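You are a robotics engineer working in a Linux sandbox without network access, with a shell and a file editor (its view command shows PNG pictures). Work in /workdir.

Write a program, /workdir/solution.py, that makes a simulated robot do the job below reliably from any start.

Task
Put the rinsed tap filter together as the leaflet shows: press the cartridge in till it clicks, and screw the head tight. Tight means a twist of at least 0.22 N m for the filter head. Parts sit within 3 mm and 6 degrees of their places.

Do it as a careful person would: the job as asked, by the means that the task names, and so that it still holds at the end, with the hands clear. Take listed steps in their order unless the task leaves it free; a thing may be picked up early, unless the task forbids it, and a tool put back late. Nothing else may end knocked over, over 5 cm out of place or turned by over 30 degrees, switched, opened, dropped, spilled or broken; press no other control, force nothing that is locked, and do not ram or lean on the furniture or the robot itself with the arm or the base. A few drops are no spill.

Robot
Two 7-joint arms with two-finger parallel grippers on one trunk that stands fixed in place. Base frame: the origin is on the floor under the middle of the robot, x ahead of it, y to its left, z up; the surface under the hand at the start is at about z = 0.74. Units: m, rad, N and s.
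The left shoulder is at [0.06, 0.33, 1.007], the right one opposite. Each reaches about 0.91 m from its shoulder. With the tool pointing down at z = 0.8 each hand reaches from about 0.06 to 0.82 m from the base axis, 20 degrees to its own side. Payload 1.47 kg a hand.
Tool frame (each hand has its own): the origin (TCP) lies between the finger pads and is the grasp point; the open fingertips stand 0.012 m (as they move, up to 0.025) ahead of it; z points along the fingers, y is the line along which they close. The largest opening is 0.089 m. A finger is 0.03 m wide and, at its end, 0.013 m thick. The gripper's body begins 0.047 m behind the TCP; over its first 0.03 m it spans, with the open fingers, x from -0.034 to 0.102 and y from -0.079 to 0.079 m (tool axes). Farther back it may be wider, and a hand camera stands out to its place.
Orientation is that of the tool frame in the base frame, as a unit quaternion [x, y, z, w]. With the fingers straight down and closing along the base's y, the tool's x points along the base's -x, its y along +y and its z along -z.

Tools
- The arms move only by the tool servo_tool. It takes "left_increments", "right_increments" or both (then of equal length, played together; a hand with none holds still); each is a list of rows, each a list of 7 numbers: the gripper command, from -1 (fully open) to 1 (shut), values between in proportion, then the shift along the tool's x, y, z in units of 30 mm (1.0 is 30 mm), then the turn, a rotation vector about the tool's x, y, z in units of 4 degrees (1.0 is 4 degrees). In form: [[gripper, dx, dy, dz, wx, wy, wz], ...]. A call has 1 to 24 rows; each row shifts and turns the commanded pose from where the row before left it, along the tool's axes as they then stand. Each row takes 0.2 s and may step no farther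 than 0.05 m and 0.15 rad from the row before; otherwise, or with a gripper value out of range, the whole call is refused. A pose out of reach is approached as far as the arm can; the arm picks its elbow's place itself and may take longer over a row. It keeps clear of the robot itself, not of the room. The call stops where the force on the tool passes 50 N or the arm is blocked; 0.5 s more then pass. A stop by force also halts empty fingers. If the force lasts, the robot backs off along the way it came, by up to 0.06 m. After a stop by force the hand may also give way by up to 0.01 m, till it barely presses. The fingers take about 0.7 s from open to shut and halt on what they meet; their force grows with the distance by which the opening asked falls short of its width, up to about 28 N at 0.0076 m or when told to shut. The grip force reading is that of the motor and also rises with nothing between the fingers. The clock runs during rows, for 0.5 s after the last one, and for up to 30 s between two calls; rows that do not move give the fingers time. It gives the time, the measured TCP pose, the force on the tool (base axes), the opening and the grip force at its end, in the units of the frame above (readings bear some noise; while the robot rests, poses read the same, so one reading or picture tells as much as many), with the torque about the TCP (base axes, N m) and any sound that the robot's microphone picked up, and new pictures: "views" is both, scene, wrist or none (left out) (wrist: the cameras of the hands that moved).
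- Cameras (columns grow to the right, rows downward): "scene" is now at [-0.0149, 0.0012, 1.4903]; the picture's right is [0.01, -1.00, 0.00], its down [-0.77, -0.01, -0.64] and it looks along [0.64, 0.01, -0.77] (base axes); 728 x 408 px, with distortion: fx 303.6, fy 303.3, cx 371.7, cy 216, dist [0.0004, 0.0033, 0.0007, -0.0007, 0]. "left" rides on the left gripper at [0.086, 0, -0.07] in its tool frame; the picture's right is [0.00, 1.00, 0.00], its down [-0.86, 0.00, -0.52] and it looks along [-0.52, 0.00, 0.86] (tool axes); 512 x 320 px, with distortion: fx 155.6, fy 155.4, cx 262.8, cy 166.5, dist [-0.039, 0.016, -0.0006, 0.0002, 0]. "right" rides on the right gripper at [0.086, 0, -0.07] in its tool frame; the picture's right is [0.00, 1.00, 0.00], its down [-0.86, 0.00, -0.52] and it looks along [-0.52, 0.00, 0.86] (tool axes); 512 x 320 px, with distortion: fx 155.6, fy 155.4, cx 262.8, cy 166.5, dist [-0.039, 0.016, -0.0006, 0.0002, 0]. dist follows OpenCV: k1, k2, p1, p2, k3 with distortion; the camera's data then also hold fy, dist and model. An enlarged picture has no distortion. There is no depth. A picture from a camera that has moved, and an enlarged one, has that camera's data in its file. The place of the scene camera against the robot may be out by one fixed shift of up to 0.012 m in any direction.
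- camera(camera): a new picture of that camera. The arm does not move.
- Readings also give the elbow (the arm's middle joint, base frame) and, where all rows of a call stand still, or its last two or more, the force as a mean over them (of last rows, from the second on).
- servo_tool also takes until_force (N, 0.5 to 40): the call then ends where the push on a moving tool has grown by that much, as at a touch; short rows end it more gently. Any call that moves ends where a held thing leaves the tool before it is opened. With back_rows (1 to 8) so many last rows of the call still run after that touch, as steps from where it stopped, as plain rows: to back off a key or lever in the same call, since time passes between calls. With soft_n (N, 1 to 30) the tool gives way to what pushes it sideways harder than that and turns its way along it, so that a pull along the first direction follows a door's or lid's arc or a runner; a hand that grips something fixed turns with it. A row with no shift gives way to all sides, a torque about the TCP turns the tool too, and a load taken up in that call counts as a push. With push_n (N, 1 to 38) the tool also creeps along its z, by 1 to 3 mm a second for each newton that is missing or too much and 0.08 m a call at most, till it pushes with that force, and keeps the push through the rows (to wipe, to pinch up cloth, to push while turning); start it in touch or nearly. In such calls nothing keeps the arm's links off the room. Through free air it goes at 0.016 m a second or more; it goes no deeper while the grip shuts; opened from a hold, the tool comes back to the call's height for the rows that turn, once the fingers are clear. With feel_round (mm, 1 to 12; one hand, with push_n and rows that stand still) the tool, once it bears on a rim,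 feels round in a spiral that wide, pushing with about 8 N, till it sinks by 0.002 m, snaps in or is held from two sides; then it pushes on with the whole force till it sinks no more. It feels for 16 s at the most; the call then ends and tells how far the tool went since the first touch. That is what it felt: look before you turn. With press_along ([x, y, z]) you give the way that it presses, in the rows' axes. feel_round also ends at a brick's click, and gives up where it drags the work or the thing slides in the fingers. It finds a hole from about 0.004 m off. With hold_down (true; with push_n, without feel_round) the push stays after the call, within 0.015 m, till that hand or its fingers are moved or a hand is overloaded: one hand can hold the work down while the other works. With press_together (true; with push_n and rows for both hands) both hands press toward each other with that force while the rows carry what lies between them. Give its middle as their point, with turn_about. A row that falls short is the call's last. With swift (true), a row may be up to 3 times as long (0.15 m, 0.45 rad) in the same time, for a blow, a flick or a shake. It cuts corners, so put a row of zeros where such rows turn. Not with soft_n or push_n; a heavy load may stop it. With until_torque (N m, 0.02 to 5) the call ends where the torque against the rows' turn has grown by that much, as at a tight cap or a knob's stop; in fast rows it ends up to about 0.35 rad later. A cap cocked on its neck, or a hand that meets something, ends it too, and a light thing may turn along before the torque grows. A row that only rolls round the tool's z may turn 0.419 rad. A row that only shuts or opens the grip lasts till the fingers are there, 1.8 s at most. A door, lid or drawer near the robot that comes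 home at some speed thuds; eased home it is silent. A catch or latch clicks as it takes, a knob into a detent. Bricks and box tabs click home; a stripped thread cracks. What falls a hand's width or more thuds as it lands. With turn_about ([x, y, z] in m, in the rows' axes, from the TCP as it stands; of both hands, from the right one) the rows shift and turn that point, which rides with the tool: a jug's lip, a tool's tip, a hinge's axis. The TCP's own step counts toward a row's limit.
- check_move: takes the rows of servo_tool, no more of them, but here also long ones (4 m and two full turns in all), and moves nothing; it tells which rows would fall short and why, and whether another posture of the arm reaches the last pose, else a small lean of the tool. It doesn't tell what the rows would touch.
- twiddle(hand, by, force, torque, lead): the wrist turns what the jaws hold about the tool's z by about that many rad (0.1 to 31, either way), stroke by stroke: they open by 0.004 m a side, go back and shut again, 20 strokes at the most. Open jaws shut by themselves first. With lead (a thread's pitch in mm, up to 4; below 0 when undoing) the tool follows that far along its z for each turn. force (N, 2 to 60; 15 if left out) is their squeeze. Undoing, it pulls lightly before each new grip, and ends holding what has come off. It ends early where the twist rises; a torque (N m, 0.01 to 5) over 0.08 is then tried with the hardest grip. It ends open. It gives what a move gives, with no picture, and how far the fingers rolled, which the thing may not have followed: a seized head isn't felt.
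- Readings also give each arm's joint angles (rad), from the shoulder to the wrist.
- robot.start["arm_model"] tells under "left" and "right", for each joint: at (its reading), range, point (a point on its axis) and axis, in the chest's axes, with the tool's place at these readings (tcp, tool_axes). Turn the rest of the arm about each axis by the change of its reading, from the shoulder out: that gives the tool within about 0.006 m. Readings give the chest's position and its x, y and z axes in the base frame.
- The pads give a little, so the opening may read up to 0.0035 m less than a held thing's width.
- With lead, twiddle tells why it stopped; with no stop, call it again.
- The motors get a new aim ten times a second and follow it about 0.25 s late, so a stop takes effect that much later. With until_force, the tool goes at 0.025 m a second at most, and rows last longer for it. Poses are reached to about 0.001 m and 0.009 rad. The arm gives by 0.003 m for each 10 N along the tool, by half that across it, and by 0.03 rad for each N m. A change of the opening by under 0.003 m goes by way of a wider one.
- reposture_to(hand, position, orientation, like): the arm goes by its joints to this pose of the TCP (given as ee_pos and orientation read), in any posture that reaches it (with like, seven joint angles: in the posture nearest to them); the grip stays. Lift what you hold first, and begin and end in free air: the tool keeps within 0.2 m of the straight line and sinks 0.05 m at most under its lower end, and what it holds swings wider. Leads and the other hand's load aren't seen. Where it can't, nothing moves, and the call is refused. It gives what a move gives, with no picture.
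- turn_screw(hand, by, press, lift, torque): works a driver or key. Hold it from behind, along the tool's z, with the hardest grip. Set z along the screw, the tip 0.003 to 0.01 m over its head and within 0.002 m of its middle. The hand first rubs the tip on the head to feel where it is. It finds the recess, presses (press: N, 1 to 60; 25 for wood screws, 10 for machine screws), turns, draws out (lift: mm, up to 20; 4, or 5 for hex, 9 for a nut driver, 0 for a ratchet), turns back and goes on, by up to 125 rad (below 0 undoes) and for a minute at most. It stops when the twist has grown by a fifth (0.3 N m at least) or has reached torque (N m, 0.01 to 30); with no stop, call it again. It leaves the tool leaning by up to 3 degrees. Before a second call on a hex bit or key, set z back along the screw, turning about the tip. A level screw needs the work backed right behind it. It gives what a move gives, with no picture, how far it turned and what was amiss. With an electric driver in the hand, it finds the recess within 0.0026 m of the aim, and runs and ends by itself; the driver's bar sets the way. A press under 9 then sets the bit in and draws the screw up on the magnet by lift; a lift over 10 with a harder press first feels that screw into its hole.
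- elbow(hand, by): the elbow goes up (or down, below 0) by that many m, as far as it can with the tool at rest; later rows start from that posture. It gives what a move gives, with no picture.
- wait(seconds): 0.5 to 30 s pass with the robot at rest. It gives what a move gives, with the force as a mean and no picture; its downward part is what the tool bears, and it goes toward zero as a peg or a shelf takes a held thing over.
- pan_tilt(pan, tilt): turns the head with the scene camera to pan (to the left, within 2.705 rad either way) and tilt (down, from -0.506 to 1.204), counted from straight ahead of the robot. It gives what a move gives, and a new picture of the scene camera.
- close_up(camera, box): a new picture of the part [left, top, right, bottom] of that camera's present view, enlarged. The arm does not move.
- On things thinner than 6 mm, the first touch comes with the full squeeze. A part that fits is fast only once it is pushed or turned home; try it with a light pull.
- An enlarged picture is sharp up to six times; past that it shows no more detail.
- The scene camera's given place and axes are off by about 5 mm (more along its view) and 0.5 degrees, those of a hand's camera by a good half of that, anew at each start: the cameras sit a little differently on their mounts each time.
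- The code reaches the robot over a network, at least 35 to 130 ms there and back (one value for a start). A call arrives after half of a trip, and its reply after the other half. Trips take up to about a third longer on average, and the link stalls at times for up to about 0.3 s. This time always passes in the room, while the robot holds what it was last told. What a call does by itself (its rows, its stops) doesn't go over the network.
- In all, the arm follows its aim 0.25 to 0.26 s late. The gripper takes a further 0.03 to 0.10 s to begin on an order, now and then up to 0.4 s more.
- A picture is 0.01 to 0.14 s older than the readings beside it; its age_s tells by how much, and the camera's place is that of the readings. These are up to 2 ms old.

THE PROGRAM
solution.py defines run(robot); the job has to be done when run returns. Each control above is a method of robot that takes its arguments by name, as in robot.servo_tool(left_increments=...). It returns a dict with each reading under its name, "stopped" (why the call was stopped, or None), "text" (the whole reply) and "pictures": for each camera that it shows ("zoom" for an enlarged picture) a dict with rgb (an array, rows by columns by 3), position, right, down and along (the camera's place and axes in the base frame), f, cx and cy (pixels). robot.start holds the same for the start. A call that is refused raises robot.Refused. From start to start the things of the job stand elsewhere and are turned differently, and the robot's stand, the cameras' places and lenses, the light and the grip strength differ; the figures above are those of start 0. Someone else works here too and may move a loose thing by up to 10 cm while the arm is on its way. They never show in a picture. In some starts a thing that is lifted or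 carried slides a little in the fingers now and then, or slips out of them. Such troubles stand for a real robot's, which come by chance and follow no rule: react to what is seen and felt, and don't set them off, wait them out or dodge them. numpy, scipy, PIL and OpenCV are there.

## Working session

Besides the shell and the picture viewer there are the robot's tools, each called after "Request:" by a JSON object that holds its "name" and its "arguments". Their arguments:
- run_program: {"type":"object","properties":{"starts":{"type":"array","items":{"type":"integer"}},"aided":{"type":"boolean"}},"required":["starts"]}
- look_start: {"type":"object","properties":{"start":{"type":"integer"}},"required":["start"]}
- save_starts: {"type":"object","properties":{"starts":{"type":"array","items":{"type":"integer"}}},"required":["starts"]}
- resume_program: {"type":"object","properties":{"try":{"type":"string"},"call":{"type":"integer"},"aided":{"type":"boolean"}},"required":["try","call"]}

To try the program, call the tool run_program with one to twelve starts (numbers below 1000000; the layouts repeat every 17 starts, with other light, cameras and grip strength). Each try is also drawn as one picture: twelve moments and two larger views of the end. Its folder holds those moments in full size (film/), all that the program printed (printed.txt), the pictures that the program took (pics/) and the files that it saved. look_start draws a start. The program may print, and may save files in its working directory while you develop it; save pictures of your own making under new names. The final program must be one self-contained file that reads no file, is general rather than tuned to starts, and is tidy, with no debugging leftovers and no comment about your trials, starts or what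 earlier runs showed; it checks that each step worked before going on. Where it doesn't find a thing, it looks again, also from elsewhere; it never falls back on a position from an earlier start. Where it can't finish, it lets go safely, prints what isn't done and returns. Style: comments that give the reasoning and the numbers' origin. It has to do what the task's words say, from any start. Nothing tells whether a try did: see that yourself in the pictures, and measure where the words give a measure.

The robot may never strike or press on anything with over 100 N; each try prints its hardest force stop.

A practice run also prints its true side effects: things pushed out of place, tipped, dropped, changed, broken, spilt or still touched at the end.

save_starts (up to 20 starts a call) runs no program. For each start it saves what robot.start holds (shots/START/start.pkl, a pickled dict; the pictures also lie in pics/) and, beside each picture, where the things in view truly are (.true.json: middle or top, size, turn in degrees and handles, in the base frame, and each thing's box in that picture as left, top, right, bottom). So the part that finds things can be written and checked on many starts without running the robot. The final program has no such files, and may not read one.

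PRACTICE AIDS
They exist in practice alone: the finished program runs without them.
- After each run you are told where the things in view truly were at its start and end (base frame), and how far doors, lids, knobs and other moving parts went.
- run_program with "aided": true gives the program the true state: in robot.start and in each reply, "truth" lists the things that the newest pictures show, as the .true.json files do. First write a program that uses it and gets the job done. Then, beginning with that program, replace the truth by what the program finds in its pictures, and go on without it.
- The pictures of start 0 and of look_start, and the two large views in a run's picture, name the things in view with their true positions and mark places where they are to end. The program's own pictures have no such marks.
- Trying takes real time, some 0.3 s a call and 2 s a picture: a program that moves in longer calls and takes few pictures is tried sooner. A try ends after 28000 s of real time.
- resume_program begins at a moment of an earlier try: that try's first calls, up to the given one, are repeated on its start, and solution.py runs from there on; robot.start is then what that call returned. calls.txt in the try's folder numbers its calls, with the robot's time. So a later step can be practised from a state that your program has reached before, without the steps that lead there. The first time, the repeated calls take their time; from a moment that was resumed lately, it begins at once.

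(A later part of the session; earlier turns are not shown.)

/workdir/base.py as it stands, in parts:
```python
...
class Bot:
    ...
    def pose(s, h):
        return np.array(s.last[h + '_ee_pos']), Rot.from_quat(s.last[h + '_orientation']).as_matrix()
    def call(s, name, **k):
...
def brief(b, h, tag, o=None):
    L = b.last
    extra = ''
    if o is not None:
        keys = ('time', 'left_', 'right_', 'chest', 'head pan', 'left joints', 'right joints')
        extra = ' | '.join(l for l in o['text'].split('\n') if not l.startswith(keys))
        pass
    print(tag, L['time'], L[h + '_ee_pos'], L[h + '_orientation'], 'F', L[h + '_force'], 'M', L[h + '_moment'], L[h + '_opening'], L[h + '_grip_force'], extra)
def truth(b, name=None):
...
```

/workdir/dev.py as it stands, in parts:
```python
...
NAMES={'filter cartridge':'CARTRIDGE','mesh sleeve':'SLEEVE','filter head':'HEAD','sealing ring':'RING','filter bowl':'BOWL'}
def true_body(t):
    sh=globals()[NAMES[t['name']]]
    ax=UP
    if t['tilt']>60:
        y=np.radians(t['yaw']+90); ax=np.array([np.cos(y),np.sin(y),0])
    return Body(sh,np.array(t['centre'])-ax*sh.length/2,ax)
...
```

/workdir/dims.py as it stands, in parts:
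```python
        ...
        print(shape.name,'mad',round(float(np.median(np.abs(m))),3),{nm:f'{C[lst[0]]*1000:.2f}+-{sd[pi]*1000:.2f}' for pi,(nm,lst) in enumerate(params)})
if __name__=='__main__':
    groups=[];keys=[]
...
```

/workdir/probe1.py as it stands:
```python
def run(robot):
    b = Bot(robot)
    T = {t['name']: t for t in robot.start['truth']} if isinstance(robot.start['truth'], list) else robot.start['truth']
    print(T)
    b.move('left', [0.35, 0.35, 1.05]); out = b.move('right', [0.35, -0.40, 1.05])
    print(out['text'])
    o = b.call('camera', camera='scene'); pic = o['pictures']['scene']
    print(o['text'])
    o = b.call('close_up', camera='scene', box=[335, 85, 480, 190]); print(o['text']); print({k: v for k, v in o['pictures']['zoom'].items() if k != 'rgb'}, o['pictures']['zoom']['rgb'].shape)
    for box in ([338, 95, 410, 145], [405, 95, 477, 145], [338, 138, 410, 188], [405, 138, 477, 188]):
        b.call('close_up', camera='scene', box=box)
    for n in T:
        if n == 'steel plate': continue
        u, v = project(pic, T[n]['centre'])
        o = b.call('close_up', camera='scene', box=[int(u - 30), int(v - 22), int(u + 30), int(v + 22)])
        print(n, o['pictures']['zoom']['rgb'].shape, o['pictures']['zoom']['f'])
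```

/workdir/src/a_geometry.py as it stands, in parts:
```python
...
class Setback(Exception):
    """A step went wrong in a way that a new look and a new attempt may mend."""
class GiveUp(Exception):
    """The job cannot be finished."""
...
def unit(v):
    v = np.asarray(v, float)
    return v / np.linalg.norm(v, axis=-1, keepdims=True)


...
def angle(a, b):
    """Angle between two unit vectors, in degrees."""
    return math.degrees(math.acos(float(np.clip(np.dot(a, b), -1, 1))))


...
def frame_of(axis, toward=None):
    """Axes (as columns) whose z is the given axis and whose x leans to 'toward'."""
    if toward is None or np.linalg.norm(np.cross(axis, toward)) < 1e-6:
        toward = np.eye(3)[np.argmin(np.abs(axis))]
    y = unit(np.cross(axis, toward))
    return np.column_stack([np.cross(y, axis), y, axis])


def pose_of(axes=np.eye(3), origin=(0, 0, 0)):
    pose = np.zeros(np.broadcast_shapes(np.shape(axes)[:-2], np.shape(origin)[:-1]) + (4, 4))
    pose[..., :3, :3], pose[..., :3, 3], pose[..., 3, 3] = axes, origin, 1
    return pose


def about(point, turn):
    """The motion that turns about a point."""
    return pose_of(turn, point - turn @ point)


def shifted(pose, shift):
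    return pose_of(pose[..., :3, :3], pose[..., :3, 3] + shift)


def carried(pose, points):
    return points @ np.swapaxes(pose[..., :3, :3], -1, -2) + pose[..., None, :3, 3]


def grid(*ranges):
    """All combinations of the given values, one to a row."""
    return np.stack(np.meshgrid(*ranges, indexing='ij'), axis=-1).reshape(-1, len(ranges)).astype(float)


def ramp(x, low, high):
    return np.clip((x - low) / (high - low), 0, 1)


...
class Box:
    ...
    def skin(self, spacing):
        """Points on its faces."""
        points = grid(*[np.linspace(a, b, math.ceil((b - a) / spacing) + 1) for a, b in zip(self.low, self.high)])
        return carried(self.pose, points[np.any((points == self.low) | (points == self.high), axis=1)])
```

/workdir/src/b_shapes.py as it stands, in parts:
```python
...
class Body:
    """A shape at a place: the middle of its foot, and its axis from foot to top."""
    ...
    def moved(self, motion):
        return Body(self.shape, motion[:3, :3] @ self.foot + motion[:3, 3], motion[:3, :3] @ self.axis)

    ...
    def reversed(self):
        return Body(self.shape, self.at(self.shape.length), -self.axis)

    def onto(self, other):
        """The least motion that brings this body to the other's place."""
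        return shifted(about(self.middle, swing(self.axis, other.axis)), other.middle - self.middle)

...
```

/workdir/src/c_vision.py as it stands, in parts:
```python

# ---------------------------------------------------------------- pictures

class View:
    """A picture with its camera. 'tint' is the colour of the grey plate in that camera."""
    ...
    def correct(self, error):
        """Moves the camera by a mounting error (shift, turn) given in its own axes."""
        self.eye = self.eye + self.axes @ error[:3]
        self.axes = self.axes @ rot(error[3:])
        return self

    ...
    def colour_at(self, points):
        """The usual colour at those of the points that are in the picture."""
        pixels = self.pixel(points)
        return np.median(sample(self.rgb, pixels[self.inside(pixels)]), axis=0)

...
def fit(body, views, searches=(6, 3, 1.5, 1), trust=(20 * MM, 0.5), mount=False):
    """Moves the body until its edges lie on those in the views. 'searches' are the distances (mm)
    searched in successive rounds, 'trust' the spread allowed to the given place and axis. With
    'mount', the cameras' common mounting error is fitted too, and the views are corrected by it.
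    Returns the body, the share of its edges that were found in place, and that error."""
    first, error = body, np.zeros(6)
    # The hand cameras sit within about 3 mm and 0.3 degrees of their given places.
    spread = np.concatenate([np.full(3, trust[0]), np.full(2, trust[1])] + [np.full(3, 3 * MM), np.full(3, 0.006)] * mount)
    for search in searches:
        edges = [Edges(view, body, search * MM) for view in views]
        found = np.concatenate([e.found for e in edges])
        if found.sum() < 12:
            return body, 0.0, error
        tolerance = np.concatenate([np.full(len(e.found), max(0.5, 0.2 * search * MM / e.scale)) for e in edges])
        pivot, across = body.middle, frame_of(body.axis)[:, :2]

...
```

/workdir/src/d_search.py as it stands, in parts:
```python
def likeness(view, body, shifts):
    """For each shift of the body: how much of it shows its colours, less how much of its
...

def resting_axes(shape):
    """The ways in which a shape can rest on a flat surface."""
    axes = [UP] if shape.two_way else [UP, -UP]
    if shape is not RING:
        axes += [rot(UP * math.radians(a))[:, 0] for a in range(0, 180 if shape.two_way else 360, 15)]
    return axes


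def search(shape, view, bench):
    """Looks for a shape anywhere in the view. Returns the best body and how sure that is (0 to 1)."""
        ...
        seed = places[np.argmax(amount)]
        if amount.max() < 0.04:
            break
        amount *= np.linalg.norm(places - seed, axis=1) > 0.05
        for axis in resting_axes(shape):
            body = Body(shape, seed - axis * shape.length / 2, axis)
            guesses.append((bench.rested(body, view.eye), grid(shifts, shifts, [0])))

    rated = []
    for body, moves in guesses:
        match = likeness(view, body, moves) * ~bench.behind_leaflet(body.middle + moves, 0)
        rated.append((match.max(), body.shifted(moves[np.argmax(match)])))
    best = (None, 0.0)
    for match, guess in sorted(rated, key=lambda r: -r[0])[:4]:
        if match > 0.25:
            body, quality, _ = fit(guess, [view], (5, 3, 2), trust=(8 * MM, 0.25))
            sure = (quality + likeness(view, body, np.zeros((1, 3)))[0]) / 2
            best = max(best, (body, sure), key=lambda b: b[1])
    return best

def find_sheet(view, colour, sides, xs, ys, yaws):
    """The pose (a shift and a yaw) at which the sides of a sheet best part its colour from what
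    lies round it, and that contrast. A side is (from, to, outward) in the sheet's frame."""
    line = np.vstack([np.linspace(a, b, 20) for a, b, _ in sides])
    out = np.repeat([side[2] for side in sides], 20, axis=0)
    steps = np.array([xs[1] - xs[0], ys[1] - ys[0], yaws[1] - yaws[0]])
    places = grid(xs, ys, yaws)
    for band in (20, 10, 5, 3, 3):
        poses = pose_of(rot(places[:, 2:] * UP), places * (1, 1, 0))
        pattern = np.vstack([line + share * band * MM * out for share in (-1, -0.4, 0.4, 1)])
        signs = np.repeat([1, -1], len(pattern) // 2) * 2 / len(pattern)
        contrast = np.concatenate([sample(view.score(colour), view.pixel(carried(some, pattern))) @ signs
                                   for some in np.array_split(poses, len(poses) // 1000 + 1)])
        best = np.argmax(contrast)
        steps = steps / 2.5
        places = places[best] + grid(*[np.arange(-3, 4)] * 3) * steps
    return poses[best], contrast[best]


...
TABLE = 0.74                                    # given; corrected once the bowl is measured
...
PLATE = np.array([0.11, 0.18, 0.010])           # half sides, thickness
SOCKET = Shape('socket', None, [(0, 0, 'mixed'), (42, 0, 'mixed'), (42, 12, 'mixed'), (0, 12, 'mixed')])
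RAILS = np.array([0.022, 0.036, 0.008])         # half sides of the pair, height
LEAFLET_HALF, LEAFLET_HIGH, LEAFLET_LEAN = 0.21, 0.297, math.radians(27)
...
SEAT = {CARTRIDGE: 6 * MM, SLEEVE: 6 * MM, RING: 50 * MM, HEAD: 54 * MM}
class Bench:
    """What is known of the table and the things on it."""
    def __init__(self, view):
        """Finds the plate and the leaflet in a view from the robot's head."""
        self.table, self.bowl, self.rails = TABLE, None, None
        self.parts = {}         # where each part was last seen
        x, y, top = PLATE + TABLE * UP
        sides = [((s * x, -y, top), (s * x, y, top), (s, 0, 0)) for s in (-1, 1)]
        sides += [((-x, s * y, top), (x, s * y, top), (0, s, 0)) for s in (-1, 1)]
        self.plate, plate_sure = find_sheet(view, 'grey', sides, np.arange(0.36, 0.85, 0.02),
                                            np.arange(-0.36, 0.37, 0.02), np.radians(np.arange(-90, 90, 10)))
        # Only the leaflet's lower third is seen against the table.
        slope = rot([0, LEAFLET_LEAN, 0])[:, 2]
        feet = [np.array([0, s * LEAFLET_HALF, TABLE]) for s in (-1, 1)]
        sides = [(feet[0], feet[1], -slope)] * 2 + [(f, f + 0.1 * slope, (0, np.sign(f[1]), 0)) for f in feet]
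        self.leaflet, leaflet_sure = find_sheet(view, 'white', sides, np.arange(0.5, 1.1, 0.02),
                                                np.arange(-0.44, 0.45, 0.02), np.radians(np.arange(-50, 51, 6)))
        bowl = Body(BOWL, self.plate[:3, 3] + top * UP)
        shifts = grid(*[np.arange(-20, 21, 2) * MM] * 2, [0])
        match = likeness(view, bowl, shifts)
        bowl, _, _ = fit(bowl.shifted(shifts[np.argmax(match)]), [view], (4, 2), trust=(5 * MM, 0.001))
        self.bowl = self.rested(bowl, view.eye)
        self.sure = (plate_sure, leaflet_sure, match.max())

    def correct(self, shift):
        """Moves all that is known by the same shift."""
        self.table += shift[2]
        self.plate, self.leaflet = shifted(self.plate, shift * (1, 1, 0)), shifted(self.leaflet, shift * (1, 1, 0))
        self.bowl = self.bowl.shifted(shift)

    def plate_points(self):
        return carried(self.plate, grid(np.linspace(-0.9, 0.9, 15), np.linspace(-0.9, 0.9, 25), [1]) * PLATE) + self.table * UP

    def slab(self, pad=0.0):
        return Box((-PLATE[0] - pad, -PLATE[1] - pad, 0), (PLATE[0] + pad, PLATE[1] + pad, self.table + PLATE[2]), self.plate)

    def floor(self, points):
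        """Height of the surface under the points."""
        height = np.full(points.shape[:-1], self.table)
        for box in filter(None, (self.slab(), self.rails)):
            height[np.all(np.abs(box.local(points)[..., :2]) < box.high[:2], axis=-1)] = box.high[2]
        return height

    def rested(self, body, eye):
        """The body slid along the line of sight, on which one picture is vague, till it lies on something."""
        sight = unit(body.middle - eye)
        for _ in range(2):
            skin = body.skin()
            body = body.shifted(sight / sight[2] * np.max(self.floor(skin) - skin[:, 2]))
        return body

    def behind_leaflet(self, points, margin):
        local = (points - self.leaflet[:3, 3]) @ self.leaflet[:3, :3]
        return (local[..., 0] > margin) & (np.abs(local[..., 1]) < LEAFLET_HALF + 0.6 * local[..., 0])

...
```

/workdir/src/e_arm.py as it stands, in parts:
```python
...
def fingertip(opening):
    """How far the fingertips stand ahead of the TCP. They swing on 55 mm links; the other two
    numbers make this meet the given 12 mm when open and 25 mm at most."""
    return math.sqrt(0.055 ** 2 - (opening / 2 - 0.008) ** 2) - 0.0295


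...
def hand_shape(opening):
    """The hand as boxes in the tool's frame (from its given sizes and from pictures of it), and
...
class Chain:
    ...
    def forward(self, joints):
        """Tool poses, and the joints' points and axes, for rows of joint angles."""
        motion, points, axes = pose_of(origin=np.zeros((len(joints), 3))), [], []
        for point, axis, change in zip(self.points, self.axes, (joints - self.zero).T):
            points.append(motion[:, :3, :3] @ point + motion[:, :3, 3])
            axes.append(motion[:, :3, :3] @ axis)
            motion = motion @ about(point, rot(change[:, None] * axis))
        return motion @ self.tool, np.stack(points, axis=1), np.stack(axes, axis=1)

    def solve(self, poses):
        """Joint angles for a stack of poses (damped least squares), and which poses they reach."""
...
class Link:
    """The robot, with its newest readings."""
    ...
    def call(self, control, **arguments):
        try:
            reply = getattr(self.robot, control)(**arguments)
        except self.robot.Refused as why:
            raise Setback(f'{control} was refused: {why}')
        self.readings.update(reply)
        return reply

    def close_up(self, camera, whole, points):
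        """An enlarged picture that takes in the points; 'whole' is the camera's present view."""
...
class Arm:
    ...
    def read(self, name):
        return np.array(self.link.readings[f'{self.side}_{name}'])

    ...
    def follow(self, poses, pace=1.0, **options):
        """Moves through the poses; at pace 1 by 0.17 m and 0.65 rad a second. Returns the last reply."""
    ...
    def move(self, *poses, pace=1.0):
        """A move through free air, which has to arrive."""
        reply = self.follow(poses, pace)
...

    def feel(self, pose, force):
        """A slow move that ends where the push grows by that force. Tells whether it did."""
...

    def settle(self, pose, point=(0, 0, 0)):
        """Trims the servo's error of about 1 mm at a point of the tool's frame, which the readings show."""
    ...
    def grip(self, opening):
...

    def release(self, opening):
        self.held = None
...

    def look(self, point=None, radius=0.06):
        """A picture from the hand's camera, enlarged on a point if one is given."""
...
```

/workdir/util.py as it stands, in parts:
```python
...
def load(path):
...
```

```bash
cd /workdir && cat > src/f_plan.py <<'E'
# ---------------------------------------------------------------- planning

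HOVER = 0.065       # back-off before a grasp: there the hand camera's axis crosses the tool's
SPARE = 0.016       # the fingers open this much wider than the part
AMPLE = 0.015       # more room than this is no better
# Where the fingertips take a part to fit it, as a height over its foot. Cartridge and sleeve:
# just over the bowl's rim when they are home (58 mm). Ring: well past it, for at the very tips it
# springs out. Head: most of its ribbed band.
TIPS_AT = {CARTRIDGE: 61 * MM, SLEEVE: 61 * MM, RING: -4.5 * MM, HEAD: 15 * MM}
# The fingers stay this high over the bowl's foot: over the rim, the socket, the ring.
TIPS_OVER = {CARTRIDGE: 65 * MM, SLEEVE: 65 * MM, RING: 20 * MM, HEAD: 56 * MM}
SPINS = pose_of(rot(np.radians(np.arange(0, 360, 15))[:, None] * UP))


def backed(poses, distance):
    return poses @ pose_of(origin=-distance * UP)


def handy(poses):
    """Those tool poses that point down within 62 degrees, with the fingers side by side."""
    return poses[(poses[:, 2, 2] < -0.47) & (np.abs(poses[:, 2, 1]) < 0.3)]


def grasps(body, tilt, station, bite):
    """Tool poses all round a body: tilted from its axis, with the fingertips 'bite' past the
    point of the axis that is 'station' over the foot."""
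    axes = rot([0, math.pi + math.radians(tilt), 0])
    origin = station * UP + (bite - fingertip(2 * body.shape.radius)) * axes[:, 2]
    return handy(body.frame @ SPINS @ pose_of(axes, origin))


def placings(held, targets):
    """Tool poses that put the held part at the targets, turned any way about its axis."""
    return handy(np.concatenate([t.frame @ SPINS @ np.linalg.inv(held.frame) for t in targets]))


class Planner:
    """Chooses grasps, places and routes by the room that they leave."""

    def __init__(self, bench, arms):
        self.bench, self.arms = bench, arms

    def room(self, arm, poses, joints, opening, without=(), held=None):
        """The least distance from the hand, its load and the forearm to anything, for each pose."""
        _, fingers, rest = hand_shape(round(opening, 3))
        if held is not None:
            fingers = np.vstack([fingers, held.skin()])
        links = arm.chain.forward(joints)[1]
        balls = [links[:, 4], (links[:, 4] + links[:, 3]) / 2, backed(poses, 0.24)[:, :3, 3]]
        points = np.concatenate([carried(poses, np.vstack([fingers, rest])), np.stack(balls, axis=1)], axis=1)
        # The fingers are known best and have to go close to the table: there 1 mm counts as 10.
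        counts = (len(fingers), len(rest), len(balls))
        pad, worth = np.repeat([0, 4 * MM, 0.065], counts), np.repeat([10, 1, 1], counts)
        ground, things = self.bench.obstacles(without)
        things += [Box((-0.07, -0.09, -0.35), (0.12, 0.09, 0.02), other.pose) for other in self.arms if other is not arm]
        low = np.min([points[..., 2] - self.bench.table] + [box.gap(points) for box in ground], axis=0)
        gaps = np.minimum((low - pad) * worth, np.min([thing.gap(points) for thing in things], axis=0) - pad)
        # Stay over the table: off the robot's trunk and the things at the table's ends.
        hand = points[:, :-len(balls)]
        return np.minimum(gaps.min(axis=1), np.minimum(hand[..., 0] - 0.14, 0.62 - np.abs(hand[..., 1])).min(axis=1))

    def rate(self, arm, poses, shape, without, lift=0.04):
        """How good each pose is for taking or leaving a part, with the ways in and out; -inf if
        it is out of reach or hits something."""
        score, left = np.full(len(poses), AMPLE), np.arange(len(poses))
        width = 2 * shape.radius
        for stage, opening in ((poses, width), (poses, width + SPARE), (backed(poses, HOVER), width + SPARE),
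                               (backed(poses, HOVER / 2), width + SPARE), (shifted(poses, lift * UP), width)):
            if len(left):
                joints, reached = arm.chain.solve(stage[left])
                left, joints = left[reached], joints[reached]
            if len(left):
                room = self.room(arm, stage[left], joints, opening, without)
                score[left] = np.minimum(score[left], room)
                left, joints = left[room > 2 * MM], joints[room > 2 * MM]
        rated = np.full(len(poses), -np.inf)
        if len(left):
            # Between equals: the tool upright, the wrist little turned, the elbow well bent.
            rated[left] = score[left] - MM * (4 * (1 + poses[left, 2, 2]) + 0.4 * joints[:, 6] ** 2
                                              + joints[:, 4] ** 2 + 6 * ramp(-joints[:, 3], -1.3, -0.7))
        return rated

    def best(self, arm, poses, shape, without, lift=0.04):
        rated = self.rate(arm, poses, shape, without, lift)
        return (rated.max(), poses[np.argmax(rated)]) if len(poses) else (-np.inf, None)

    def spots(self, shape, lying):
        """Some free, flat places for a part, from which a hand can take it further. A lying
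        part points away from the bowl, so that the leaning hand has room to stand it up."""
        places = grid(np.arange(0.40, 0.73, 0.02), np.arange(-0.34, 0.35, 0.02), [0])
        heights = self.bench.floor(places[:, None] + SPINS[:, :3, 0] * (0.055 if lying else shape.radius + 0.02))
        places[:, 2] = heights[:, 0]
        free = np.min([thing.gap(places + 0.01 * UP) for thing in self.bench.obstacles([shape])[1]], axis=0)
        away = (places - self.bench.bowl.foot) * (1, 1, 0)
        score = np.minimum(free, 0.08) - 0.15 * np.linalg.norm(away, axis=1)
        axes = unit(away + 1e-9) if lying else np.tile(UP, (len(places), 1))
        tools = np.array([pose_of(frame_of(-unit(axis + UP), np.array([1.0, 0, 0])), place + 0.08 * unit(axis + UP))
                          for place, axis in zip(places, axes)])
        reached = np.any([arm.chain.solve(tools)[1] for arm in self.arms if self.reaches_bowl(arm)], axis=0)
        score[~reached | (np.ptp(heights, axis=1) > 0) | (free < shape.radius + 0.03)] = -np.inf
        chosen = []
        while len(chosen) < 6 and np.isfinite(score.max()):
            place, axis = places[np.argmax(score)], axes[np.argmax(score)]
            chosen.append(Body(shape, place + lying * (shape.radius * UP - axis * shape.length / 2), axis))
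            score[np.linalg.norm(places - place, axis=1) < 0.07] = -np.inf
        return chosen

    def reaches_bowl(self, arm):
        tool = pose_of(frame_of(-UP, np.array([1.0, 0, 0])), self.bench.bowl.at(0.19))     # highest pose in fitting
        return arm.chain.solve(tool[None])[1][0]

    def destination(self, arm, held, purpose, targets):
        """Score and tool pose of the best way to leave a held part for a purpose."""
        shape = held.shape
        if purpose != 'fit':
            return self.best(arm, placings(held, targets), shape, [shape])
        if angle(held.axis, -UP) > 20:
            return -np.inf, None
        poses = placings(held, [Body(shape, arm.bowl.at(SEAT[shape]))])
        if carried(poses[0], hand_shape(round(2 * shape.radius, 3))[1])[:, 2].min() < arm.bowl.at(TIPS_OVER[shape])[2] - 4 * MM:
            return -np.inf, None
        return self.best(arm, poses, shape, [shape, BOWL], self.bench.clear_of_filter(shape))

    def options(self, shape):
        """What can be done with a part, best first: fit it, stand it up for a grasp from above,
        or lay it down so that it can be stood up."""
        yield 'fit', []
        yield 'stand', self.spots(shape, False)
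        if shape is not RING:
            yield 'lay', self.spots(shape, True)

    def delivery(self, arm):
        """Purpose and tool pose for what the arm holds."""
        for purpose, targets in self.options(arm.held.shape):
            if purpose == 'fit' or targets:
                score, pose = self.destination(arm, arm.held, purpose, targets)
                if np.isfinite(score):
                    return purpose, pose
        return None, None

    def grasp(self, body):
        """The arm and the grasp that bring a part furthest toward the bowl."""
        shape = body.shape
        without = [shape, BOWL] if self.bench.is_on_bowl(body) else [shape]
        for purpose, targets in self.options(shape):
            if shape is RING:       # off its rails it lies flat, and the tips cannot pass under it
                kinds = [(0, 0, -TIPS_AT[RING]), (0, 0, -0.5 * MM)]
            elif purpose == 'fit' or BOWL in without:
                kinds = [(0, TIPS_AT[shape], 0)]
            else:
                stations = (0.35, 0.45) if shape is HEAD else (0.5, 0.65)
                kinds = grid(np.arange(-165, 181, 15), np.array(stations) * shape.length, np.array([10, 6, 3]) * MM)
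            found = []
            for arm in self.arms:
                poses = [(pose, kind) for kind in kinds for end in [body, body.reversed()][:1 + shape.two_way]
                         if purpose == 'lay' or abs(kind[0]) <= 60 for pose in grasps(end, *kind)]
                if poses and (purpose == 'fit' or targets):
                    rated = self.rate(arm, np.array([p for p, _ in poses]), shape, without)
                    # A deep bite holds better. Of each kind of grasp only the best goes on.
                    ranked = sorted(zip(rated + [0.7 * k[2] for _, k in poses], poses), key=lambda r: r[0])
                    found += {tuple(k): (s, arm, p) for s, (p, k) in ranked if np.isfinite(s)}.values()
            best = (-np.inf, None, None)
            for score, arm, pose in sorted(found, key=lambda f: -f[0])[:12]:
                if score + AMPLE - 3 * MM > best[0]:
                    held = facing(body.moved(np.linalg.inv(pose)))
                    best = max(best, (score + self.destination(arm, held, purpose, targets)[0], arm, pose), key=lambda b: b[0])
            if np.isfinite(best[0]):
                return best[1:]
        raise Setback(f'there is no way to take the {shape.name} where it is')

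    def route(self, arm, goal):
        """Poses from where the tool is to the goal: the joints turn evenly, which keeps them within
        their range, with a hop over things if need be."""
        ends = np.array([arm.pose, goal])
        inward = unit((arm.chain.shoulder - ends[:, :3, 3]) * (1, 1, 0))
        without = [] if arm.held is None else [arm.held.shape]
        best = (-np.inf, None)
        for hop in (0, 0.03, 0.06, 0.1, 0.15):
            keys = np.array([ends[0], *shifted(ends, hop * (UP + 0.4 * inward)), ends[1]])
            joints, reached = arm.chain.solve(keys)
            if hop == 0 or reached[1:3].all():
                shares = np.abs(np.diff(joints, axis=0)) * (8, 8, 8, 8, 4, 4, 4)
                joints = np.vstack([joints[:1]] + [np.linspace(a, b, math.ceil(n) + 1)[1:] for a, b, n
                                                   in zip(joints, joints[1:], 2 * shares.max(axis=1))])
                poses = arm.chain.forward(joints)[0]
                room = self.room(arm, poses, joints, max(arm.opening, arm.asked), without, arm.held)
                # The ends are what they are; in between there should be 30 mm.
                margin = room.min() - min(room[0], room[-1], 0.03)
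                best = max(best, (margin, [*poses[1:-1], goal], room.min()), key=lambda b: b[0])
                if margin > -2 * MM:
                    break
        if best[0] < -2 * MM and best[2] < 5 * MM:
            raise Setback(f'there is no free way for the {arm.side} hand')
        return best[1]

    def viewpoint(self, arm, point, roll=0, distance=0.2, aside=0):
        """A tool pose whose camera looks at the point. With no roll the camera is on the far side
        of the hand; 'aside' leans the tool sideways. Of the possible poses, the nearest to that."""
        out = unit((point - arm.chain.shoulder) * (1, 1, 0))
        changes = grid([0, 10, 20, 30, 40], [0, -30, 30, -60, 60, -100, 100], [0, 0.04, 0.08])
        axes = np.array([rot(np.cross(out, UP) * math.radians(lean)) @ rot(out * math.radians(aside))
                         @ frame_of(-UP, rot(UP * math.radians(roll + more)) @ out) for lean, more, _ in changes])
        target = arm.mount[:3, 3] + (distance + changes[:, 2:]) * arm.mount[:3, 2]
        poses = pose_of(axes, point - np.einsum('nij,nj->ni', axes, target))
        joints, reached = arm.chain.solve(poses)
        reached &= self.room(arm, poses, joints, WIDEST) > 0.025
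        if not reached.any():
            raise Setback(f'the {arm.side} hand cannot look there')
        return poses[reached][np.argmin((np.abs(changes) @ (1, 0.3, 200))[reached])]


def facing(held):
    """A held part that is the same both ways, with its top toward the palm."""
    return held.reversed() if held.shape.two_way and held.axis[2] > 0 else held


E
python3 - <<'E'
s=open('/workdir/src/d_search.py').read()
s=s.rstrip('\n')+'''

    def is_on_bowl(self, body):
        offset = body.middle - self.bowl.foot
        return np.hypot(*offset[:2]) < BOWL.radius and offset[2] > 0.03

    def clear_of_filter(self, shape):
        """How far over its seat a part is 15 mm clear of what is built so far."""
        top = max([BOWL.length] + [SEAT[s] + s.length for s in self.fitted])
        return top - SEAT[shape] + 15 * MM

    def bodies(self, without=()):
        """The bowl and the parts. Leaving out the bowl leaves out all that is fitted to it."""
        built = [self.bowl] + [Body(s, self.bowl.at(SEAT[s])) for s in self.fitted]
        return [b for b in built * (BOWL not in without) + list(self.parts.values()) if b.shape not in without]

    def obstacles(self, without=()):
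        """The low fixtures, and everything else. The sheet is taken 6 mm nearer than it is seen."""
        leaning = self.leaflet @ pose_of(rot([0, LEAFLET_LEAN, 0]), self.table * UP)
        side = LEAFLET_HALF + 0.01
        things = [Box((-6 * MM, -side, -0.01), (0.1, side, LEAFLET_HIGH + 0.01), leaning), Body(SOCKET, self.bowl.foot)]
        return [box for box in (self.slab(2 * MM), self.rails) if box], things + self.bodies(without)


'''
s=s.replace("        self.parts = {}         # where each part was last seen\n","        self.parts = {}         # where each loose part was last seen\n        self.fitted = []        # the shapes that are home\n")
s=s.replace('''    def correct(self, shift):
        """Moves all that is known by the same shift."""
        self.table += shift[2]
        self.plate, self.leaflet = shifted(self.plate, shift * (1, 1, 0)), shifted(self.leaflet, shift * (1, 1, 0))
        self.bowl = self.bowl.shifted(shift)
''','''    def anchor(self, bowl):
        """Moves all that is known so that it agrees with a better measure of the bowl."""
        shift = bowl.foot - self.bowl.foot
        self.bowl, self.table = bowl, self.table + shift[2]
        self.plate[:2, 3] = bowl.foot[:2]
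        self.leaflet[:2, 3] += shift[:2]
        self.parts = {shape: body.shifted(shift) for shape, body in self.parts.items()}
        return shift

    def put_rails_under(self, ring):
        self.rails = Box(RAILS * (-1, -1, 0), RAILS + (self.table + PLATE[2]) * UP,
                         pose_of(self.plate[:3, :3], ring.foot * (1, 1, 0)))
''')
s=s.replace("self.sure = (plate_sure, leaflet_sure, match.max())","self.sure = min(plate_sure, leaflet_sure, match.max())")
a=s.index("def resting_axes")
s=s[:a]+'''def confirm(view, guess, searches=(5, 3, 1.5, 1)):
    """Fits a body to the view from a near guess. Returns it and how sure that is, 0 to 1."""
    body, quality, _ = fit(guess, [view], searches, trust=(8 * MM, 0.25))
    return body, (quality + likeness(view, body, np.zeros((1, 3)))[0]) / 2


def best_of(view, guesses, tried=3, allowed=lambda points: True):
    """The surest fit from the best matching guesses, each a body and the shifts that it may have."""
    rated = []
    for body, shifts in guesses:
        match = likeness(view, body, shifts) * allowed(body.middle + shifts)
        rated.append((match.max(), body.shifted(shifts[np.argmax(match)])))
    fits = [confirm(view, body) for match, body in sorted(rated, key=lambda r: -r[0])[:tried] if match > 0.25]
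    return max(fits, key=lambda f: f[1], default=(None, 0.0))


'''+s[a:]
a=s.index("\n    rated = []\n    for body, moves in guesses:"); b=s.index("def find_sheet")
s=s[:a]+"    return best_of(view, guesses, 4, lambda points: ~bench.behind_leaflet(points, 0))\n\n\n"+s[b:]
open('/workdir/src/d_search.py','w').write(s)
s=open('/workdir/src/c_vision.py').read()
s=s.replace("spread = np.concatenate([np.full(3, trust[0]), np.full(2, trust[1])]","spread = np.concatenate([np.ones(3) * trust[0], np.full(2, trust[1])]")
open('/workdir/src/c_vision.py','w').write(s)
E
cat > src/g_job.py <<'E'
# ---------------------------------------------------------------- the job

PARTS = (CARTRIDGE, SLEEVE, RING, HEAD)     # in the leaflet's order
SURE = 0.5          # true fits score 0.6 to 0.95, false ones under 0.4
TOUCH = 4           # N; well over the force readings' noise of 1 N
# Heights over its seat at which a part is lined up anew: just before it meets the spigot; the
# cartridge's shoulder and the bowl's rim; the rim.
CHECKPOINTS = {CARTRIDGE: (16,), SLEEVE: (78, 62, 35), RING: (18,), HEAD: (14,)}
THREAD = 6 * MM     # the head rests this high over its seat before it is turned
PITCH = 2           # mm


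class Job:
    def __init__(self, robot):
        self.link = Link(robot)
        self.arms = [Arm(self.link, 'right'), Arm(self.link, 'left')]
        self.bench = self.planner = None
        self.scene_tint, self.scene_shift, self.whole_scene = np.ones(3), np.zeros(3), None
        self.tight = False

    # ---- moving about

    def parking(self, arm):
        """Beside the work, out of the head camera's way."""
        return pose_of(frame_of(-UP, np.array([1.0, 0, 0])), (0.38, math.copysign(0.43, arm.chain.shoulder[1]), 1.02))

    def reposture(self, arm):
        pose = self.parking(arm)
        self.link.call('reposture_to', hand=arm.side, position=pose[:3, 3].tolist(),
                       orientation=Rotation.from_matrix(pose[:3, :3]).as_quat().tolist(),
                       like=arm.chain.solve(pose[None])[0][0].tolist())

    def park(self, arm):
        pose = self.parking(arm)
        if np.linalg.norm(arm.pose[:3, 3] - pose[:3, 3]) > 0.02:
            arm.move(*self.planner.route(arm, pose))
            if np.abs(arm.read('joint angles') - arm.chain.solve(pose[None])[0][0]).max() > 0.5:
                self.reposture(arm)     # the servo has let the elbow wander

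    def travel(self, arm, pose):
        for other in self.arms:
            if other is not arm:
                self.park(other)
        arm.move(*self.planner.route(arm, pose))

    # ---- looking

    def scene(self, enlarged=True):
        if enlarged:
            work = grid([0.3, 0.9], [-0.4, 0.4], [TABLE, TABLE + 0.1])
            picture = self.link.close_up('scene', self.whole_scene, work)
        else:
            picture = self.link.call('camera', camera='scene')['pictures']['scene']
        view = View(picture, self.scene_tint)
        view.eye += self.scene_shift
        return view

    def find_bench(self):
        """Finds the plate, the bowl and the leaflet, turning the head if need be."""
        for pan in (0, 0.35, -0.35):
            self.whole_scene = View(self.link.call('pan_tilt', pan=pan, tilt=0.9)['pictures']['scene'])
            # The cameras have colour casts. The table fills most of the picture, and its red is
            # 0.8 of that of a grey as bright in green and blue; the grey plate is better still.
            table = self.whole_scene.colour_at(grid(np.linspace(0.4, 0.8, 20), np.linspace(-0.45, 0.45, 40), [TABLE]))
            self.scene_tint = table / table[1] / (0.8, 1, 1)
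            bench = Bench(self.scene())
            if bench.sure > 0.25:
                grey = self.whole_scene.colour_at(bench.plate_points())
                self.scene_tint = grey / grey[1]
                self.bench, self.planner = bench, Planner(bench, self.arms)
                return
        raise GiveUp('the plate with the bowl, or the leaflet, is not to be seen')

    def spot(self, view, shape):
        """Looks for a loose part in a view, first where it was last. Notes it and tells if it is there."""
        bench, blockers = self.bench, view.blockers
        view.blockers = blockers + bench.bodies([shape])
        last = bench.parts.get(shape)
        body, sure = confirm(view, last) if last else (None, 0)
        if sure < SURE + 0.1:
            body, sure = search(shape, view, bench)
        view.blockers = blockers
        if sure > SURE:
            bench.parts[shape] = body if bench.is_on_bowl(body) else bench.rested(body, view.eye)
        return sure > SURE

    def survey(self):
        """Looks for all loose parts from the robot's head; returns those that are seen."""
        for arm in self.arms:
            self.park(arm)
        view = self.scene()
        seen = [shape for shape in PARTS if shape not in self.bench.fitted and self.spot(view, shape)]
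        if RING in seen and self.bench.rails is None:
            for _ in range(3):      # each moves the other a little
                self.bench.put_rails_under(self.bench.parts[RING])
                self.bench.parts[RING] = self.bench.rested(self.bench.parts[RING], view.eye)
        return seen

    def locate(self, shape):
        """Finds a part: from the head, then with the hands' cameras from all round the bowl."""
        if shape in self.survey() or self.spot(self.scene(enlarged=False), shape):
            return
        for offset in ((0, 0), (0.12, -0.1), (-0.15, -0.2), (0.12, 0.1), (-0.15, 0.2)):
            point = self.bench.bowl.foot + (*offset, 0)
            arm = min(self.arms, key=lambda a: np.linalg.norm(a.chain.shoulder - point))
            self.travel(arm, self.planner.viewpoint(arm, point, distance=0.3))
            if self.spot(arm.look(), shape):
                return
        raise GiveUp(f'the {shape.name} is nowhere to be seen')

    def calibrate(self, arm):
        """Measures the bowl from five sides. That also shows how the camera sits on the hand, and
        is done by each arm for itself, since their readings differ by a millimetre or two."""
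        bowl, views = self.bench.bowl, []
        for roll, distance, aside in ((-130, 0.2, 0), (-60, 0.21, 20), (0, 0.28, 0), (60, 0.21, -20), (130, 0.2, 0)):
            self.travel(arm, self.planner.viewpoint(arm, bowl.at(0.04), roll, distance, aside))
            view = arm.look(bowl.middle, 0.06 if views else 0.08)
            view.blockers += list(self.bench.parts.values())
            if not views:
                shifts = grid(*[np.arange(-30, 31, 2) * MM] * 2, [0])
                bowl = bowl.shifted(shifts[np.argmax(likeness(view, bowl, shifts))])
            views.append(view)
        grey = np.median([view.colour_at(self.bench.plate_points()) for view in views], axis=0)
        bowl, quality, error = fit(bowl, views, (8, 6, 4, 3, 1.5, 1), ((10 * MM, 10 * MM, 2 * MM), 0.001), mount=True)
        if quality < 0.5:
            raise Setback('the bowl is not where it seemed to be')
        arm.bowl, arm.mount_error, arm.tint = Body(BOWL, bowl.foot), error, grey / grey[1]

    def examine(self, arm, body):
        """A close look at a part that should be near the given place. Returns it, or None."""
        shape = body.shape
        view = arm.look(body.middle, 0.07)
        view.blockers += self.bench.bodies([shape])
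        near = np.arange(-12, 13, 3) * MM
        ends = [body, body.reversed()] if not shape.two_way and abs(body.axis[2]) < 0.7 else [body]
        seen, sure = best_of(view, [(end, grid(near, near, near[::2])) for end in ends])
        if sure < SURE + 0.1:
            seen, sure = max((seen, sure), search(shape, view, self.bench), key=lambda f: f[1])
        return seen if sure > SURE else None

    def check_hold(self, arm):
        """Measures how the part sits in the fingers. Between flat pads it can only slide along
        them and pivot about the line of closing."""
        pose = arm.pose
        expected = arm.held.moved(pose)
        view = arm.look(expected.middle, 0.055)
        body, sure = confirm(view, expected)
        if sure < SURE + 0.15:
            shifts = grid(np.arange(-15, 16, 3) * MM, [0], np.arange(-15, 25, 3) * MM) @ pose[:3, :3].T
            guesses = [(expected.moved(about(pose[:3, 3], rot(pose[:3, 1] * math.radians(a)))), shifts)
                       for a in range(-50, 51, 10)]
            body, sure = max((body, sure), best_of(view, guesses), key=lambda f: f[1])
        if sure > SURE - 0.1:
            arm.held = facing(body.moved(np.linalg.inv(pose)))

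    # ---- handling

    def pick(self, shape):
        """Takes a part, after a last look from just above it: it may have been moved meanwhile."""
        bench, width = self.bench, 2 * shape.radius
        for _ in range(3):
            body = bench.parts[shape]
            arm, grasp = self.planner.grasp(body)
            arm.grip(width + SPARE)
            self.travel(arm, backed(grasp, HOVER))
            seen = self.examine(arm, body)
            if seen is None:
                raise Setback(f'the {shape.name} is not where it was')
            seen = bench.parts[shape] = seen.reversed() if shape.two_way and seen.axis @ body.axis < 0 else seen
            grasp = body.onto(seen) @ grasp
            without = [shape, BOWL] if bench.is_on_bowl(seen) else [shape]
            if (np.linalg.norm(seen.middle - body.middle) < 0.02 and angle(seen.axis, body.axis) < 15
                    and np.isfinite(self.planner.rate(arm, grasp[None], shape, without)[0])):
                break
        else:
            raise Setback(f'the {shape.name} is not to be pinned down')
        arm.move(backed(grasp, HOVER - 0.01), pace=0.5)
        if arm.feel(backed(grasp, 3 * MM), TOUCH):
            raise Setback(f'the fingers met something on their way to the {shape.name}')
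        arm.settle(backed(grasp, 3 * MM))
        arm.feel(grasp, TOUCH)
        arm.grip(0 if shape is not RING else width - 4 * MM)
        if abs(arm.opening - width) > 5 * MM:
            raise Setback(f'the fingers missed the {shape.name}')
        arm.held = facing(seen.moved(np.linalg.inv(arm.pose)))
        arm.move(shifted(arm.pose, (bench.clear_of_filter(shape) if bench.is_on_bowl(seen) else 0.04) * UP), pace=0.5)

    def let_go(self, arm):
        """Opens the fingers round the part, notes where it is left, and backs off."""
        body = self.bench.parts[arm.held.shape] = arm.held.moved(arm.pose)
        arm.release(2 * body.shape.radius + SPARE)
        arm.move(backed(arm.pose, HOVER), pace=0.5)

    def line_up(self, arm, pose, height):
        """Carries the held part to 'height' over a pose and measures it there, as it may have slid on
        the way. Returns the pose that now puts it at the same place."""
        self.travel(arm, shifted(pose, height * UP))
        before = arm.held
        self.check_hold(arm)
        if np.linalg.norm(arm.held.middle - before.middle) > 4 * MM or angle(arm.held.axis, before.axis) > 5:
            return None
        return pose @ arm.held.onto(before)

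    def set_down(self, arm, pose):
        if arm.feel(shifted(pose, -3 * MM * UP), 2.5) and arm.pose[2, 3] > pose[2, 3] + 6 * MM:
            arm.move(shifted(pose, 0.04 * UP), pace=0.5)
            raise Setback(f'the {arm.held.shape.name} met something on its way down')
        self.let_go(arm)

    def insert(self, arm, pose):
        """Lowers the held part onto the filter, by feel; 'pose' has it home."""
        shape = arm.held.shape
        above = shifted(pose, self.bench.clear_of_filter(shape) * UP)
        arm.move(above, pace=0.5)
        for height in CHECKPOINTS[shape]:
            goal = shifted(pose, height * MM * UP)
            if arm.feel(goal, TOUCH):
                arm.move(above, pace=0.3)
                raise Setback(f'the {shape.name} caught on its way in')
            arm.settle(goal, arm.held.foot)
        if shape is CARTRIDGE:
            arm.feel(shifted(pose, -4 * MM * UP), 20)
        else:
            arm.feel(shifted(pose, -1 * MM * UP), TOUCH)
        self.let_go(arm)

    def deliver(self, arm):
        """Fits the held part or, if the grasp is not right for that, sets it down for a better one.
        Tells whether it went onto the filter."""
        for _ in range(4):
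            purpose, pose = self.planner.delivery(arm)
            if purpose is None:
                raise GiveUp(f'there is no place for the {arm.held.shape.name}')
            pose = self.line_up(arm, pose, self.bench.clear_of_filter(arm.held.shape) if purpose == 'fit' else 0.04)
            if pose is not None:
                (self.insert if purpose == 'fit' else self.set_down)(arm, pose)
                return purpose == 'fit'
        raise Setback(f'the {arm.held.shape.name} keeps sliding in the fingers')

    def is_home(self, arm, shape):
        """Looks whether a part sits on the filter as it should (the head: ready to be turned)."""
        body = self.examine(arm, self.bench.parts[shape])
        if body is None:
            return False
        body = self.bench.parts[shape] = body.reversed() if shape.two_way and body.axis[2] < 0 else body
        offset = body.foot - arm.bowl.at(SEAT[shape])
        return np.hypot(*offset[:2]) < 2.5 * MM and offset[2] < 2 * MM + 2 * THREAD * (shape is HEAD) and angle(body.axis, UP) < 5

    def screw(self, arm):
        head = Body(HEAD, arm.bowl.at(SEAT[HEAD] + THREAD))
        _, grasp = self.planner.best(arm, grasps(head, 0, TIPS_AT[HEAD], 0), HEAD, [HEAD, BOWL])
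        self.travel(arm, backed(grasp, HOVER))
        arm.feel(grasp, TOUCH)
        arm.settle(grasp)
        for _ in range(2):
            reply = self.link.call('twiddle', hand=arm.side, by=25, force=15, torque=0.4, lead=PITCH)
            print(reply['stopped'], reply['text'].split('head pan')[1])
        arm.asked = arm.opening
        arm.grip(2 * HEAD.radius + SPARE)
        arm.move(backed(arm.pose, HOVER), pace=0.5)
        self.is_home(arm, HEAD)

    def recover(self):
        """After a setback: an empty hand that is low down opens and backs off."""
        for arm in self.arms:
            if arm.held is None and arm.pose[2, 3] < self.bench.table + 0.15:
                arm.grip(max(arm.asked, arm.opening + SPARE))
                arm.follow([backed(arm.pose, 0.05)], 0.5)

    def put_on(self, shape):
        for _ in range(10):
            try:
                arm = next((a for a in self.arms if a.held), None)
                if arm is None:
                    self.locate(shape)
                    self.pick(shape)
                    arm = next(a for a in self.arms if a.held)
                if self.deliver(arm) and self.is_home(arm, shape):
                    if shape is HEAD:
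                        self.screw(arm)
                    self.bench.fitted.append(shape)
                    del self.bench.parts[shape]
                    return
            except Setback as why:
                print(f'Trying again: {why}.')
                self.recover()
        raise GiveUp(f'the {shape.name} would not go on')

    def run(self):
        for arm in self.arms:
            self.reposture(arm)
        self.find_bench()
        self.survey()
        for arm in self.arms:
            self.calibrate(arm)
            if arm is self.arms[0]:
                self.scene_shift += self.bench.anchor(arm.bowl)
                self.bench.rails = None
        for shape in PARTS:
            self.put_on(shape)
        for arm in self.arms:
            self.park(arm)


def run(robot):
    Job(robot).run()
E
cat > t6.py <<'E'
from dev import *
import json,sys
def world(s):
    d=pickle.load(open(f'shots/{s}/start.pkl','rb'))
    class R: start=d
    J=Job(R)
    T=json.load(open(glob.glob(f'shots/{s}/**/*scene.true.json',recursive=True)[0])); T=T if isinstance(T,list) else T.get('things')
    T={t['name']:t for t in T}
    B=Bench.__new__(Bench); B.table=0.74; B.rails=None; B.fitted=[]
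    c=np.array(T['steel plate']['centre'])
    B.bowl=Body(BOWL,[c[0],c[1],0.75]); B.plate=pose_of(origin=c*(1,1,0))
    B.parts={b.shape:b for b in [true_body(T[n]) for n in list(NAMES)[:4] if n in T]}
    if RING in B.parts: B.put_rails_under(B.parts[RING])
    far=max(c[0]+0.19,max(b.skin()[:,0].max() for b in B.parts.values())+0.012)
    B.leaflet=pose_of(origin=(far,c[1],0))
    J.bench=B; J.planner=Planner(B,J.arms)
    for a in J.arms: a.bowl=B.bowl; put(a,J.parking(a))
    return J
def put(a,p):
    a.link.readings[a.side+'_ee_pos']=p[:3,3]; a.link.readings[a.side+'_orientation']=Rotation.from_matrix(p[:3,:3]).as_quat()
def desc(a,p):
    q=a.chain.solve(p[None])[0][0]
    return f'{p[:3,3].round(3)} lean {angle(p[:3,2],-UP):.0f} q{q[[3,4,5,6]].round(1)}'
if __name__=='__main__':
  for s in map(int,sys.argv[1:]):
    J=world(s); B=J.bench; P=J.planner
    print('==',s,B.bowl.foot,[P.reaches_bowl(a) for a in J.arms])
    for sh in PARTS:
        if sh not in B.parts: B.fitted.append(sh); continue
        for k in range(4):
            t=time.time(); body=B.parts[sh]
            try:
                a,g=P.grasp(body); t1=time.time()-t
                r0=P.route(a,backed(g,HOVER))
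                a.held=facing(body.moved(np.linalg.inv(g))); put(a,shifted(g,0.04*UP)); a.asked=2*sh.radius; a.link.readings[a.side+'_opening']=a.asked
                pur,p=P.delivery(a); r=P.route(a,shifted(p,UP*(B.clear_of_filter(sh) if pur=='fit' else 0.04)))
            except Setback as e: print('  FAIL',sh.name,e); break
            print(f'  {sh.name:9s}{a.side:5s} {desc(a,g)} -> {pur} {desc(a,p)} n={len(r0)},{len(r)} t={t1:.1f},{time.time()-t:.1f}')
            B.parts[sh]=a.held.moved(p); a.held=None; put(a,J.parking(a))
            if pur=='fit': break
        del B.parts[sh]; B.fitted.append(sh)
E
python3 t6.py 0 2 5 8 16
```

```text
== 0 [ 0.56 -0.06  0.75] [np.True_, np.True_]
  cartridgeleft  [0.53 0.2  0.77] lean 30 q[ 2.2  0.9  0.7 -0.9] -> stand [0.59 0.07 0.81] lean 60 q[1.3 0.9 1.5 2.4] n=12,27 t=1.5,2.0
  cartridgeleft  [0.58 0.06 0.84] lean 0 q[1.7 0.  0.9 0. ] -> fit [ 0.56 -0.06  0.84] lean 0 q[1.5 0.  1.  0.1] n=15,9 t=0.4,0.6
  sleeve   right [ 0.71 -0.07  0.77] lean 30 q[ 1.6 -0.7  0.3  1.1] -> lay [0.5  0.06 0.78] lean 30 q[ 1.4 -0.5  1.2  2.3] n=18,21 t=3.2,4.5
  sleeve   right [0.49 0.08 0.78] lean 30 q[ 1.4 -0.5  1.2 -0.8] -> stand [ 0.57 -0.29  0.79] lean 60 q[ 1.3  0.7  1.7 -2.6] n=21,30 t=3.2,4.4
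  sleeve   right [ 0.56 -0.28  0.82] lean 0 q[2.1 0.  0.7 0.1] -> fit [ 0.56 -0.06  0.84] lean 0 q[ 1.8  0.   0.9 -0. ] n=11,10 t=0.5,0.9
  ring     right [ 0.51 -0.18  0.78] lean 0 q[ 2.2 -0.   0.6 -1.5] -> fit [ 0.56 -0.06  0.82] lean 0 q[ 1.8  0.   0.8 -0. ] n=11,16 t=0.8,1.2
  head     right [ 0.64 -0.21  0.79] lean 0 q[ 1.7  0.   0.8 -0.1] -> fit [ 0.56 -0.06  0.84] lean 0 q[ 1.8  0.   0.9 -0. ] n=17,9 t=0.5,0.9
== 2 [ 0.6  -0.01  0.75] [np.True_, np.True_]
  cartridgeright [ 0.76 -0.05  0.77] lean 30 q[ 1.3 -0.5  0.4  0.9] -> lay [ 0.68 -0.26  0.77] lean 30 q[ 1.6 -0.7  0.9  2. ] n=21,10 t=2.1,3.4
  cartridgeright [ 0.68 -0.27  0.77] lean 30 q[1.3 0.5 1.2 1. ] -> stand [0.43 0.11 0.79] lean 60 q[ 1.4 -0.9  1.5  2.4] n=23,36 t=1.8,3.1
  cartridgeleft  [0.44 0.1  0.83] lean 0 q[ 2.3  0.   0.7 -0. ] -> fit [ 0.6  -0.01  0.84] lean 0 q[ 1.4  0.   1.  -0. ] n=14,20 t=0.7,1.0
  sleeve   left  [0.57 0.07 0.83] lean 0 q[1.8 0.  0.9 0.1] -> fit [ 0.6  -0.01  0.84] lean 0 q[ 1.4  0.   1.  -0. ] n=15,12 t=0.6,0.9
  ring     right [ 0.56 -0.13  0.78] lean 0 q[ 2.  -0.   0.7 -1.5] -> fit [ 0.6  -0.01  0.82] lean 0 q[ 1.5 -0.   1.   0. ] n=14,16 t=0.5,0.8
  head     left  [ 0.47 -0.01  0.78] lean 0 q[2.  0.  0.7 0.1] -> fit [ 0.6  -0.01  0.84] lean 0 q[ 1.4  0.   1.  -0. ] n=16,15 t=0.5,0.8
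== 5 [ 0.56 -0.01  0.75] [np.True_, np.True_]
  cartridgeleft  [ 0.51 -0.23  0.77] lean 45 q[1.5 1.3 0.6 1.9] -> stand [0.51 0.11 0.81] lean 45 q[ 1.9  0.8  1.2 -0.7] n=22,27 t=1.8,2.7
  cartridgeright [0.5  0.1  0.84] lean 0 q[ 1.6  0.   1.  -0. ] -> fit [ 0.56 -0.01  0.84] lean 0 q[1.7 0.  0.9 0.1] n=18,8 t=0.5,0.7
  sleeve   left  [0.64 0.24 0.77] lean 30 q[ 1.7  0.7  0.9 -1. ] -> stand [0.51 0.11 0.8 ] lean 60 q[1.5 0.7 1.6 2.5] n=18,33 t=1.7,2.6
  sleeve   right [0.5  0.1  0.83] lean 0 q[ 1.6  0.   1.  -0. ] -> fit [ 0.56 -0.01  0.84] lean 0 q[1.7 0.  0.9 0.1] n=18,7 t=0.7,1.0
  ring     left  [ 0.51 -0.13  0.78] lean 0 q[ 1.4 -0.   0.9  0.5] -> fit [ 0.56 -0.01  0.82] lean 0 q[ 1.6 -0.   0.9 -0.1] n=22,9 t=0.8,1.2
  head     right [ 0.69 -0.19  0.78] lean 0 q[ 1.4  0.   0.9 -2.4] -> fit [ 0.56 -0.01  0.84] lean 0 q[1.7 0.  0.9 0.1] n=20,24 t=0.4,0.9
== 8 [0.6  0.09 0.75] [np.True_, np.True_]
  cartridgeleft  [ 0.55 -0.12  0.83] lean 0 q[1.2 0.  1.1 0. ] -> fit [0.6  0.09 0.84] lean 0 q[1.7 0.  0.9 0.1] n=21,10 t=0.9,1.3
  sleeve   left  [0.7  0.1  0.83] lean 0 q[1.1 0.  1.2 0.7] -> fit [0.6  0.09 0.84] lean 0 q[1.7 0.  0.9 0.1] n=22,11 t=0.5,0.8
  ring     left  [ 0.56 -0.03  0.78] lean 0 q[1.6 0.  0.8 0.7] -> fit [0.6  0.09 0.82] lean 0 q[1.7 0.  0.9 0.1] n=21,9 t=0.7,1.1
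  head     left  [0.69 0.03 0.79] lean 0 q[1.  0.  1.1 0.1] -> fit [0.6  0.09 0.84] lean 0 q[1.7 0.  0.9 0.1] n=24,14 t=0.4,0.8
== 16 [ 0.66 -0.06  0.75] [np.True_, np.False_]
  cartridgeright [0.67 0.01 0.84] lean 0 q[ 0.9  0.   1.2 -0.5] -> fit [ 0.66 -0.06  0.84] lean 0 q[ 1.3  0.   1.1 -0.1] n=25,9 t=0.8,1.1
  sleeve   left  [0.57 0.2  0.77] lean 30 q[ 2.   0.8  0.7 -1. ] -> stand [ 0.43 -0.11  0.79] lean 60 q[ 1.4 -0.9  1.5 -2.4] n=14,23 t=2.1,2.7
  sleeve   right [ 0.44 -0.1   0.82] lean 0 q[2.3 0.  0.7 0. ] -> fit [ 0.66 -0.06  0.84] lean 0 q[ 1.3  0.   1.1 -0.1] n=14,22 t=0.5,0.8
  ring     right [ 0.61 -0.18  0.78] lean 0 q[ 1.8  0.   0.7 -1.6] -> fit [ 0.66 -0.06  0.82] lean 0 q[ 1.3  0.   1.  -0.1] n=16,16 t=0.3,0.5
  head     right [ 0.8  -0.05  0.78] lean 30 q[ 1.1 -0.1  0.4  0.2] -> stand [0.61 0.06 0.79] lean 30 q[ 1.7 -0.8  0.4  1.3] n=22,15 t=1.6,2.4
  head     right [0.62 0.06 0.79] lean 0 q[ 1.1  0.   1.1 -0.2] -> fit [ 0.66 -0.06  0.84] lean 0 q[ 1.3  0.   1.1 -0.1] n=22,7 t=0.5,0.7
```

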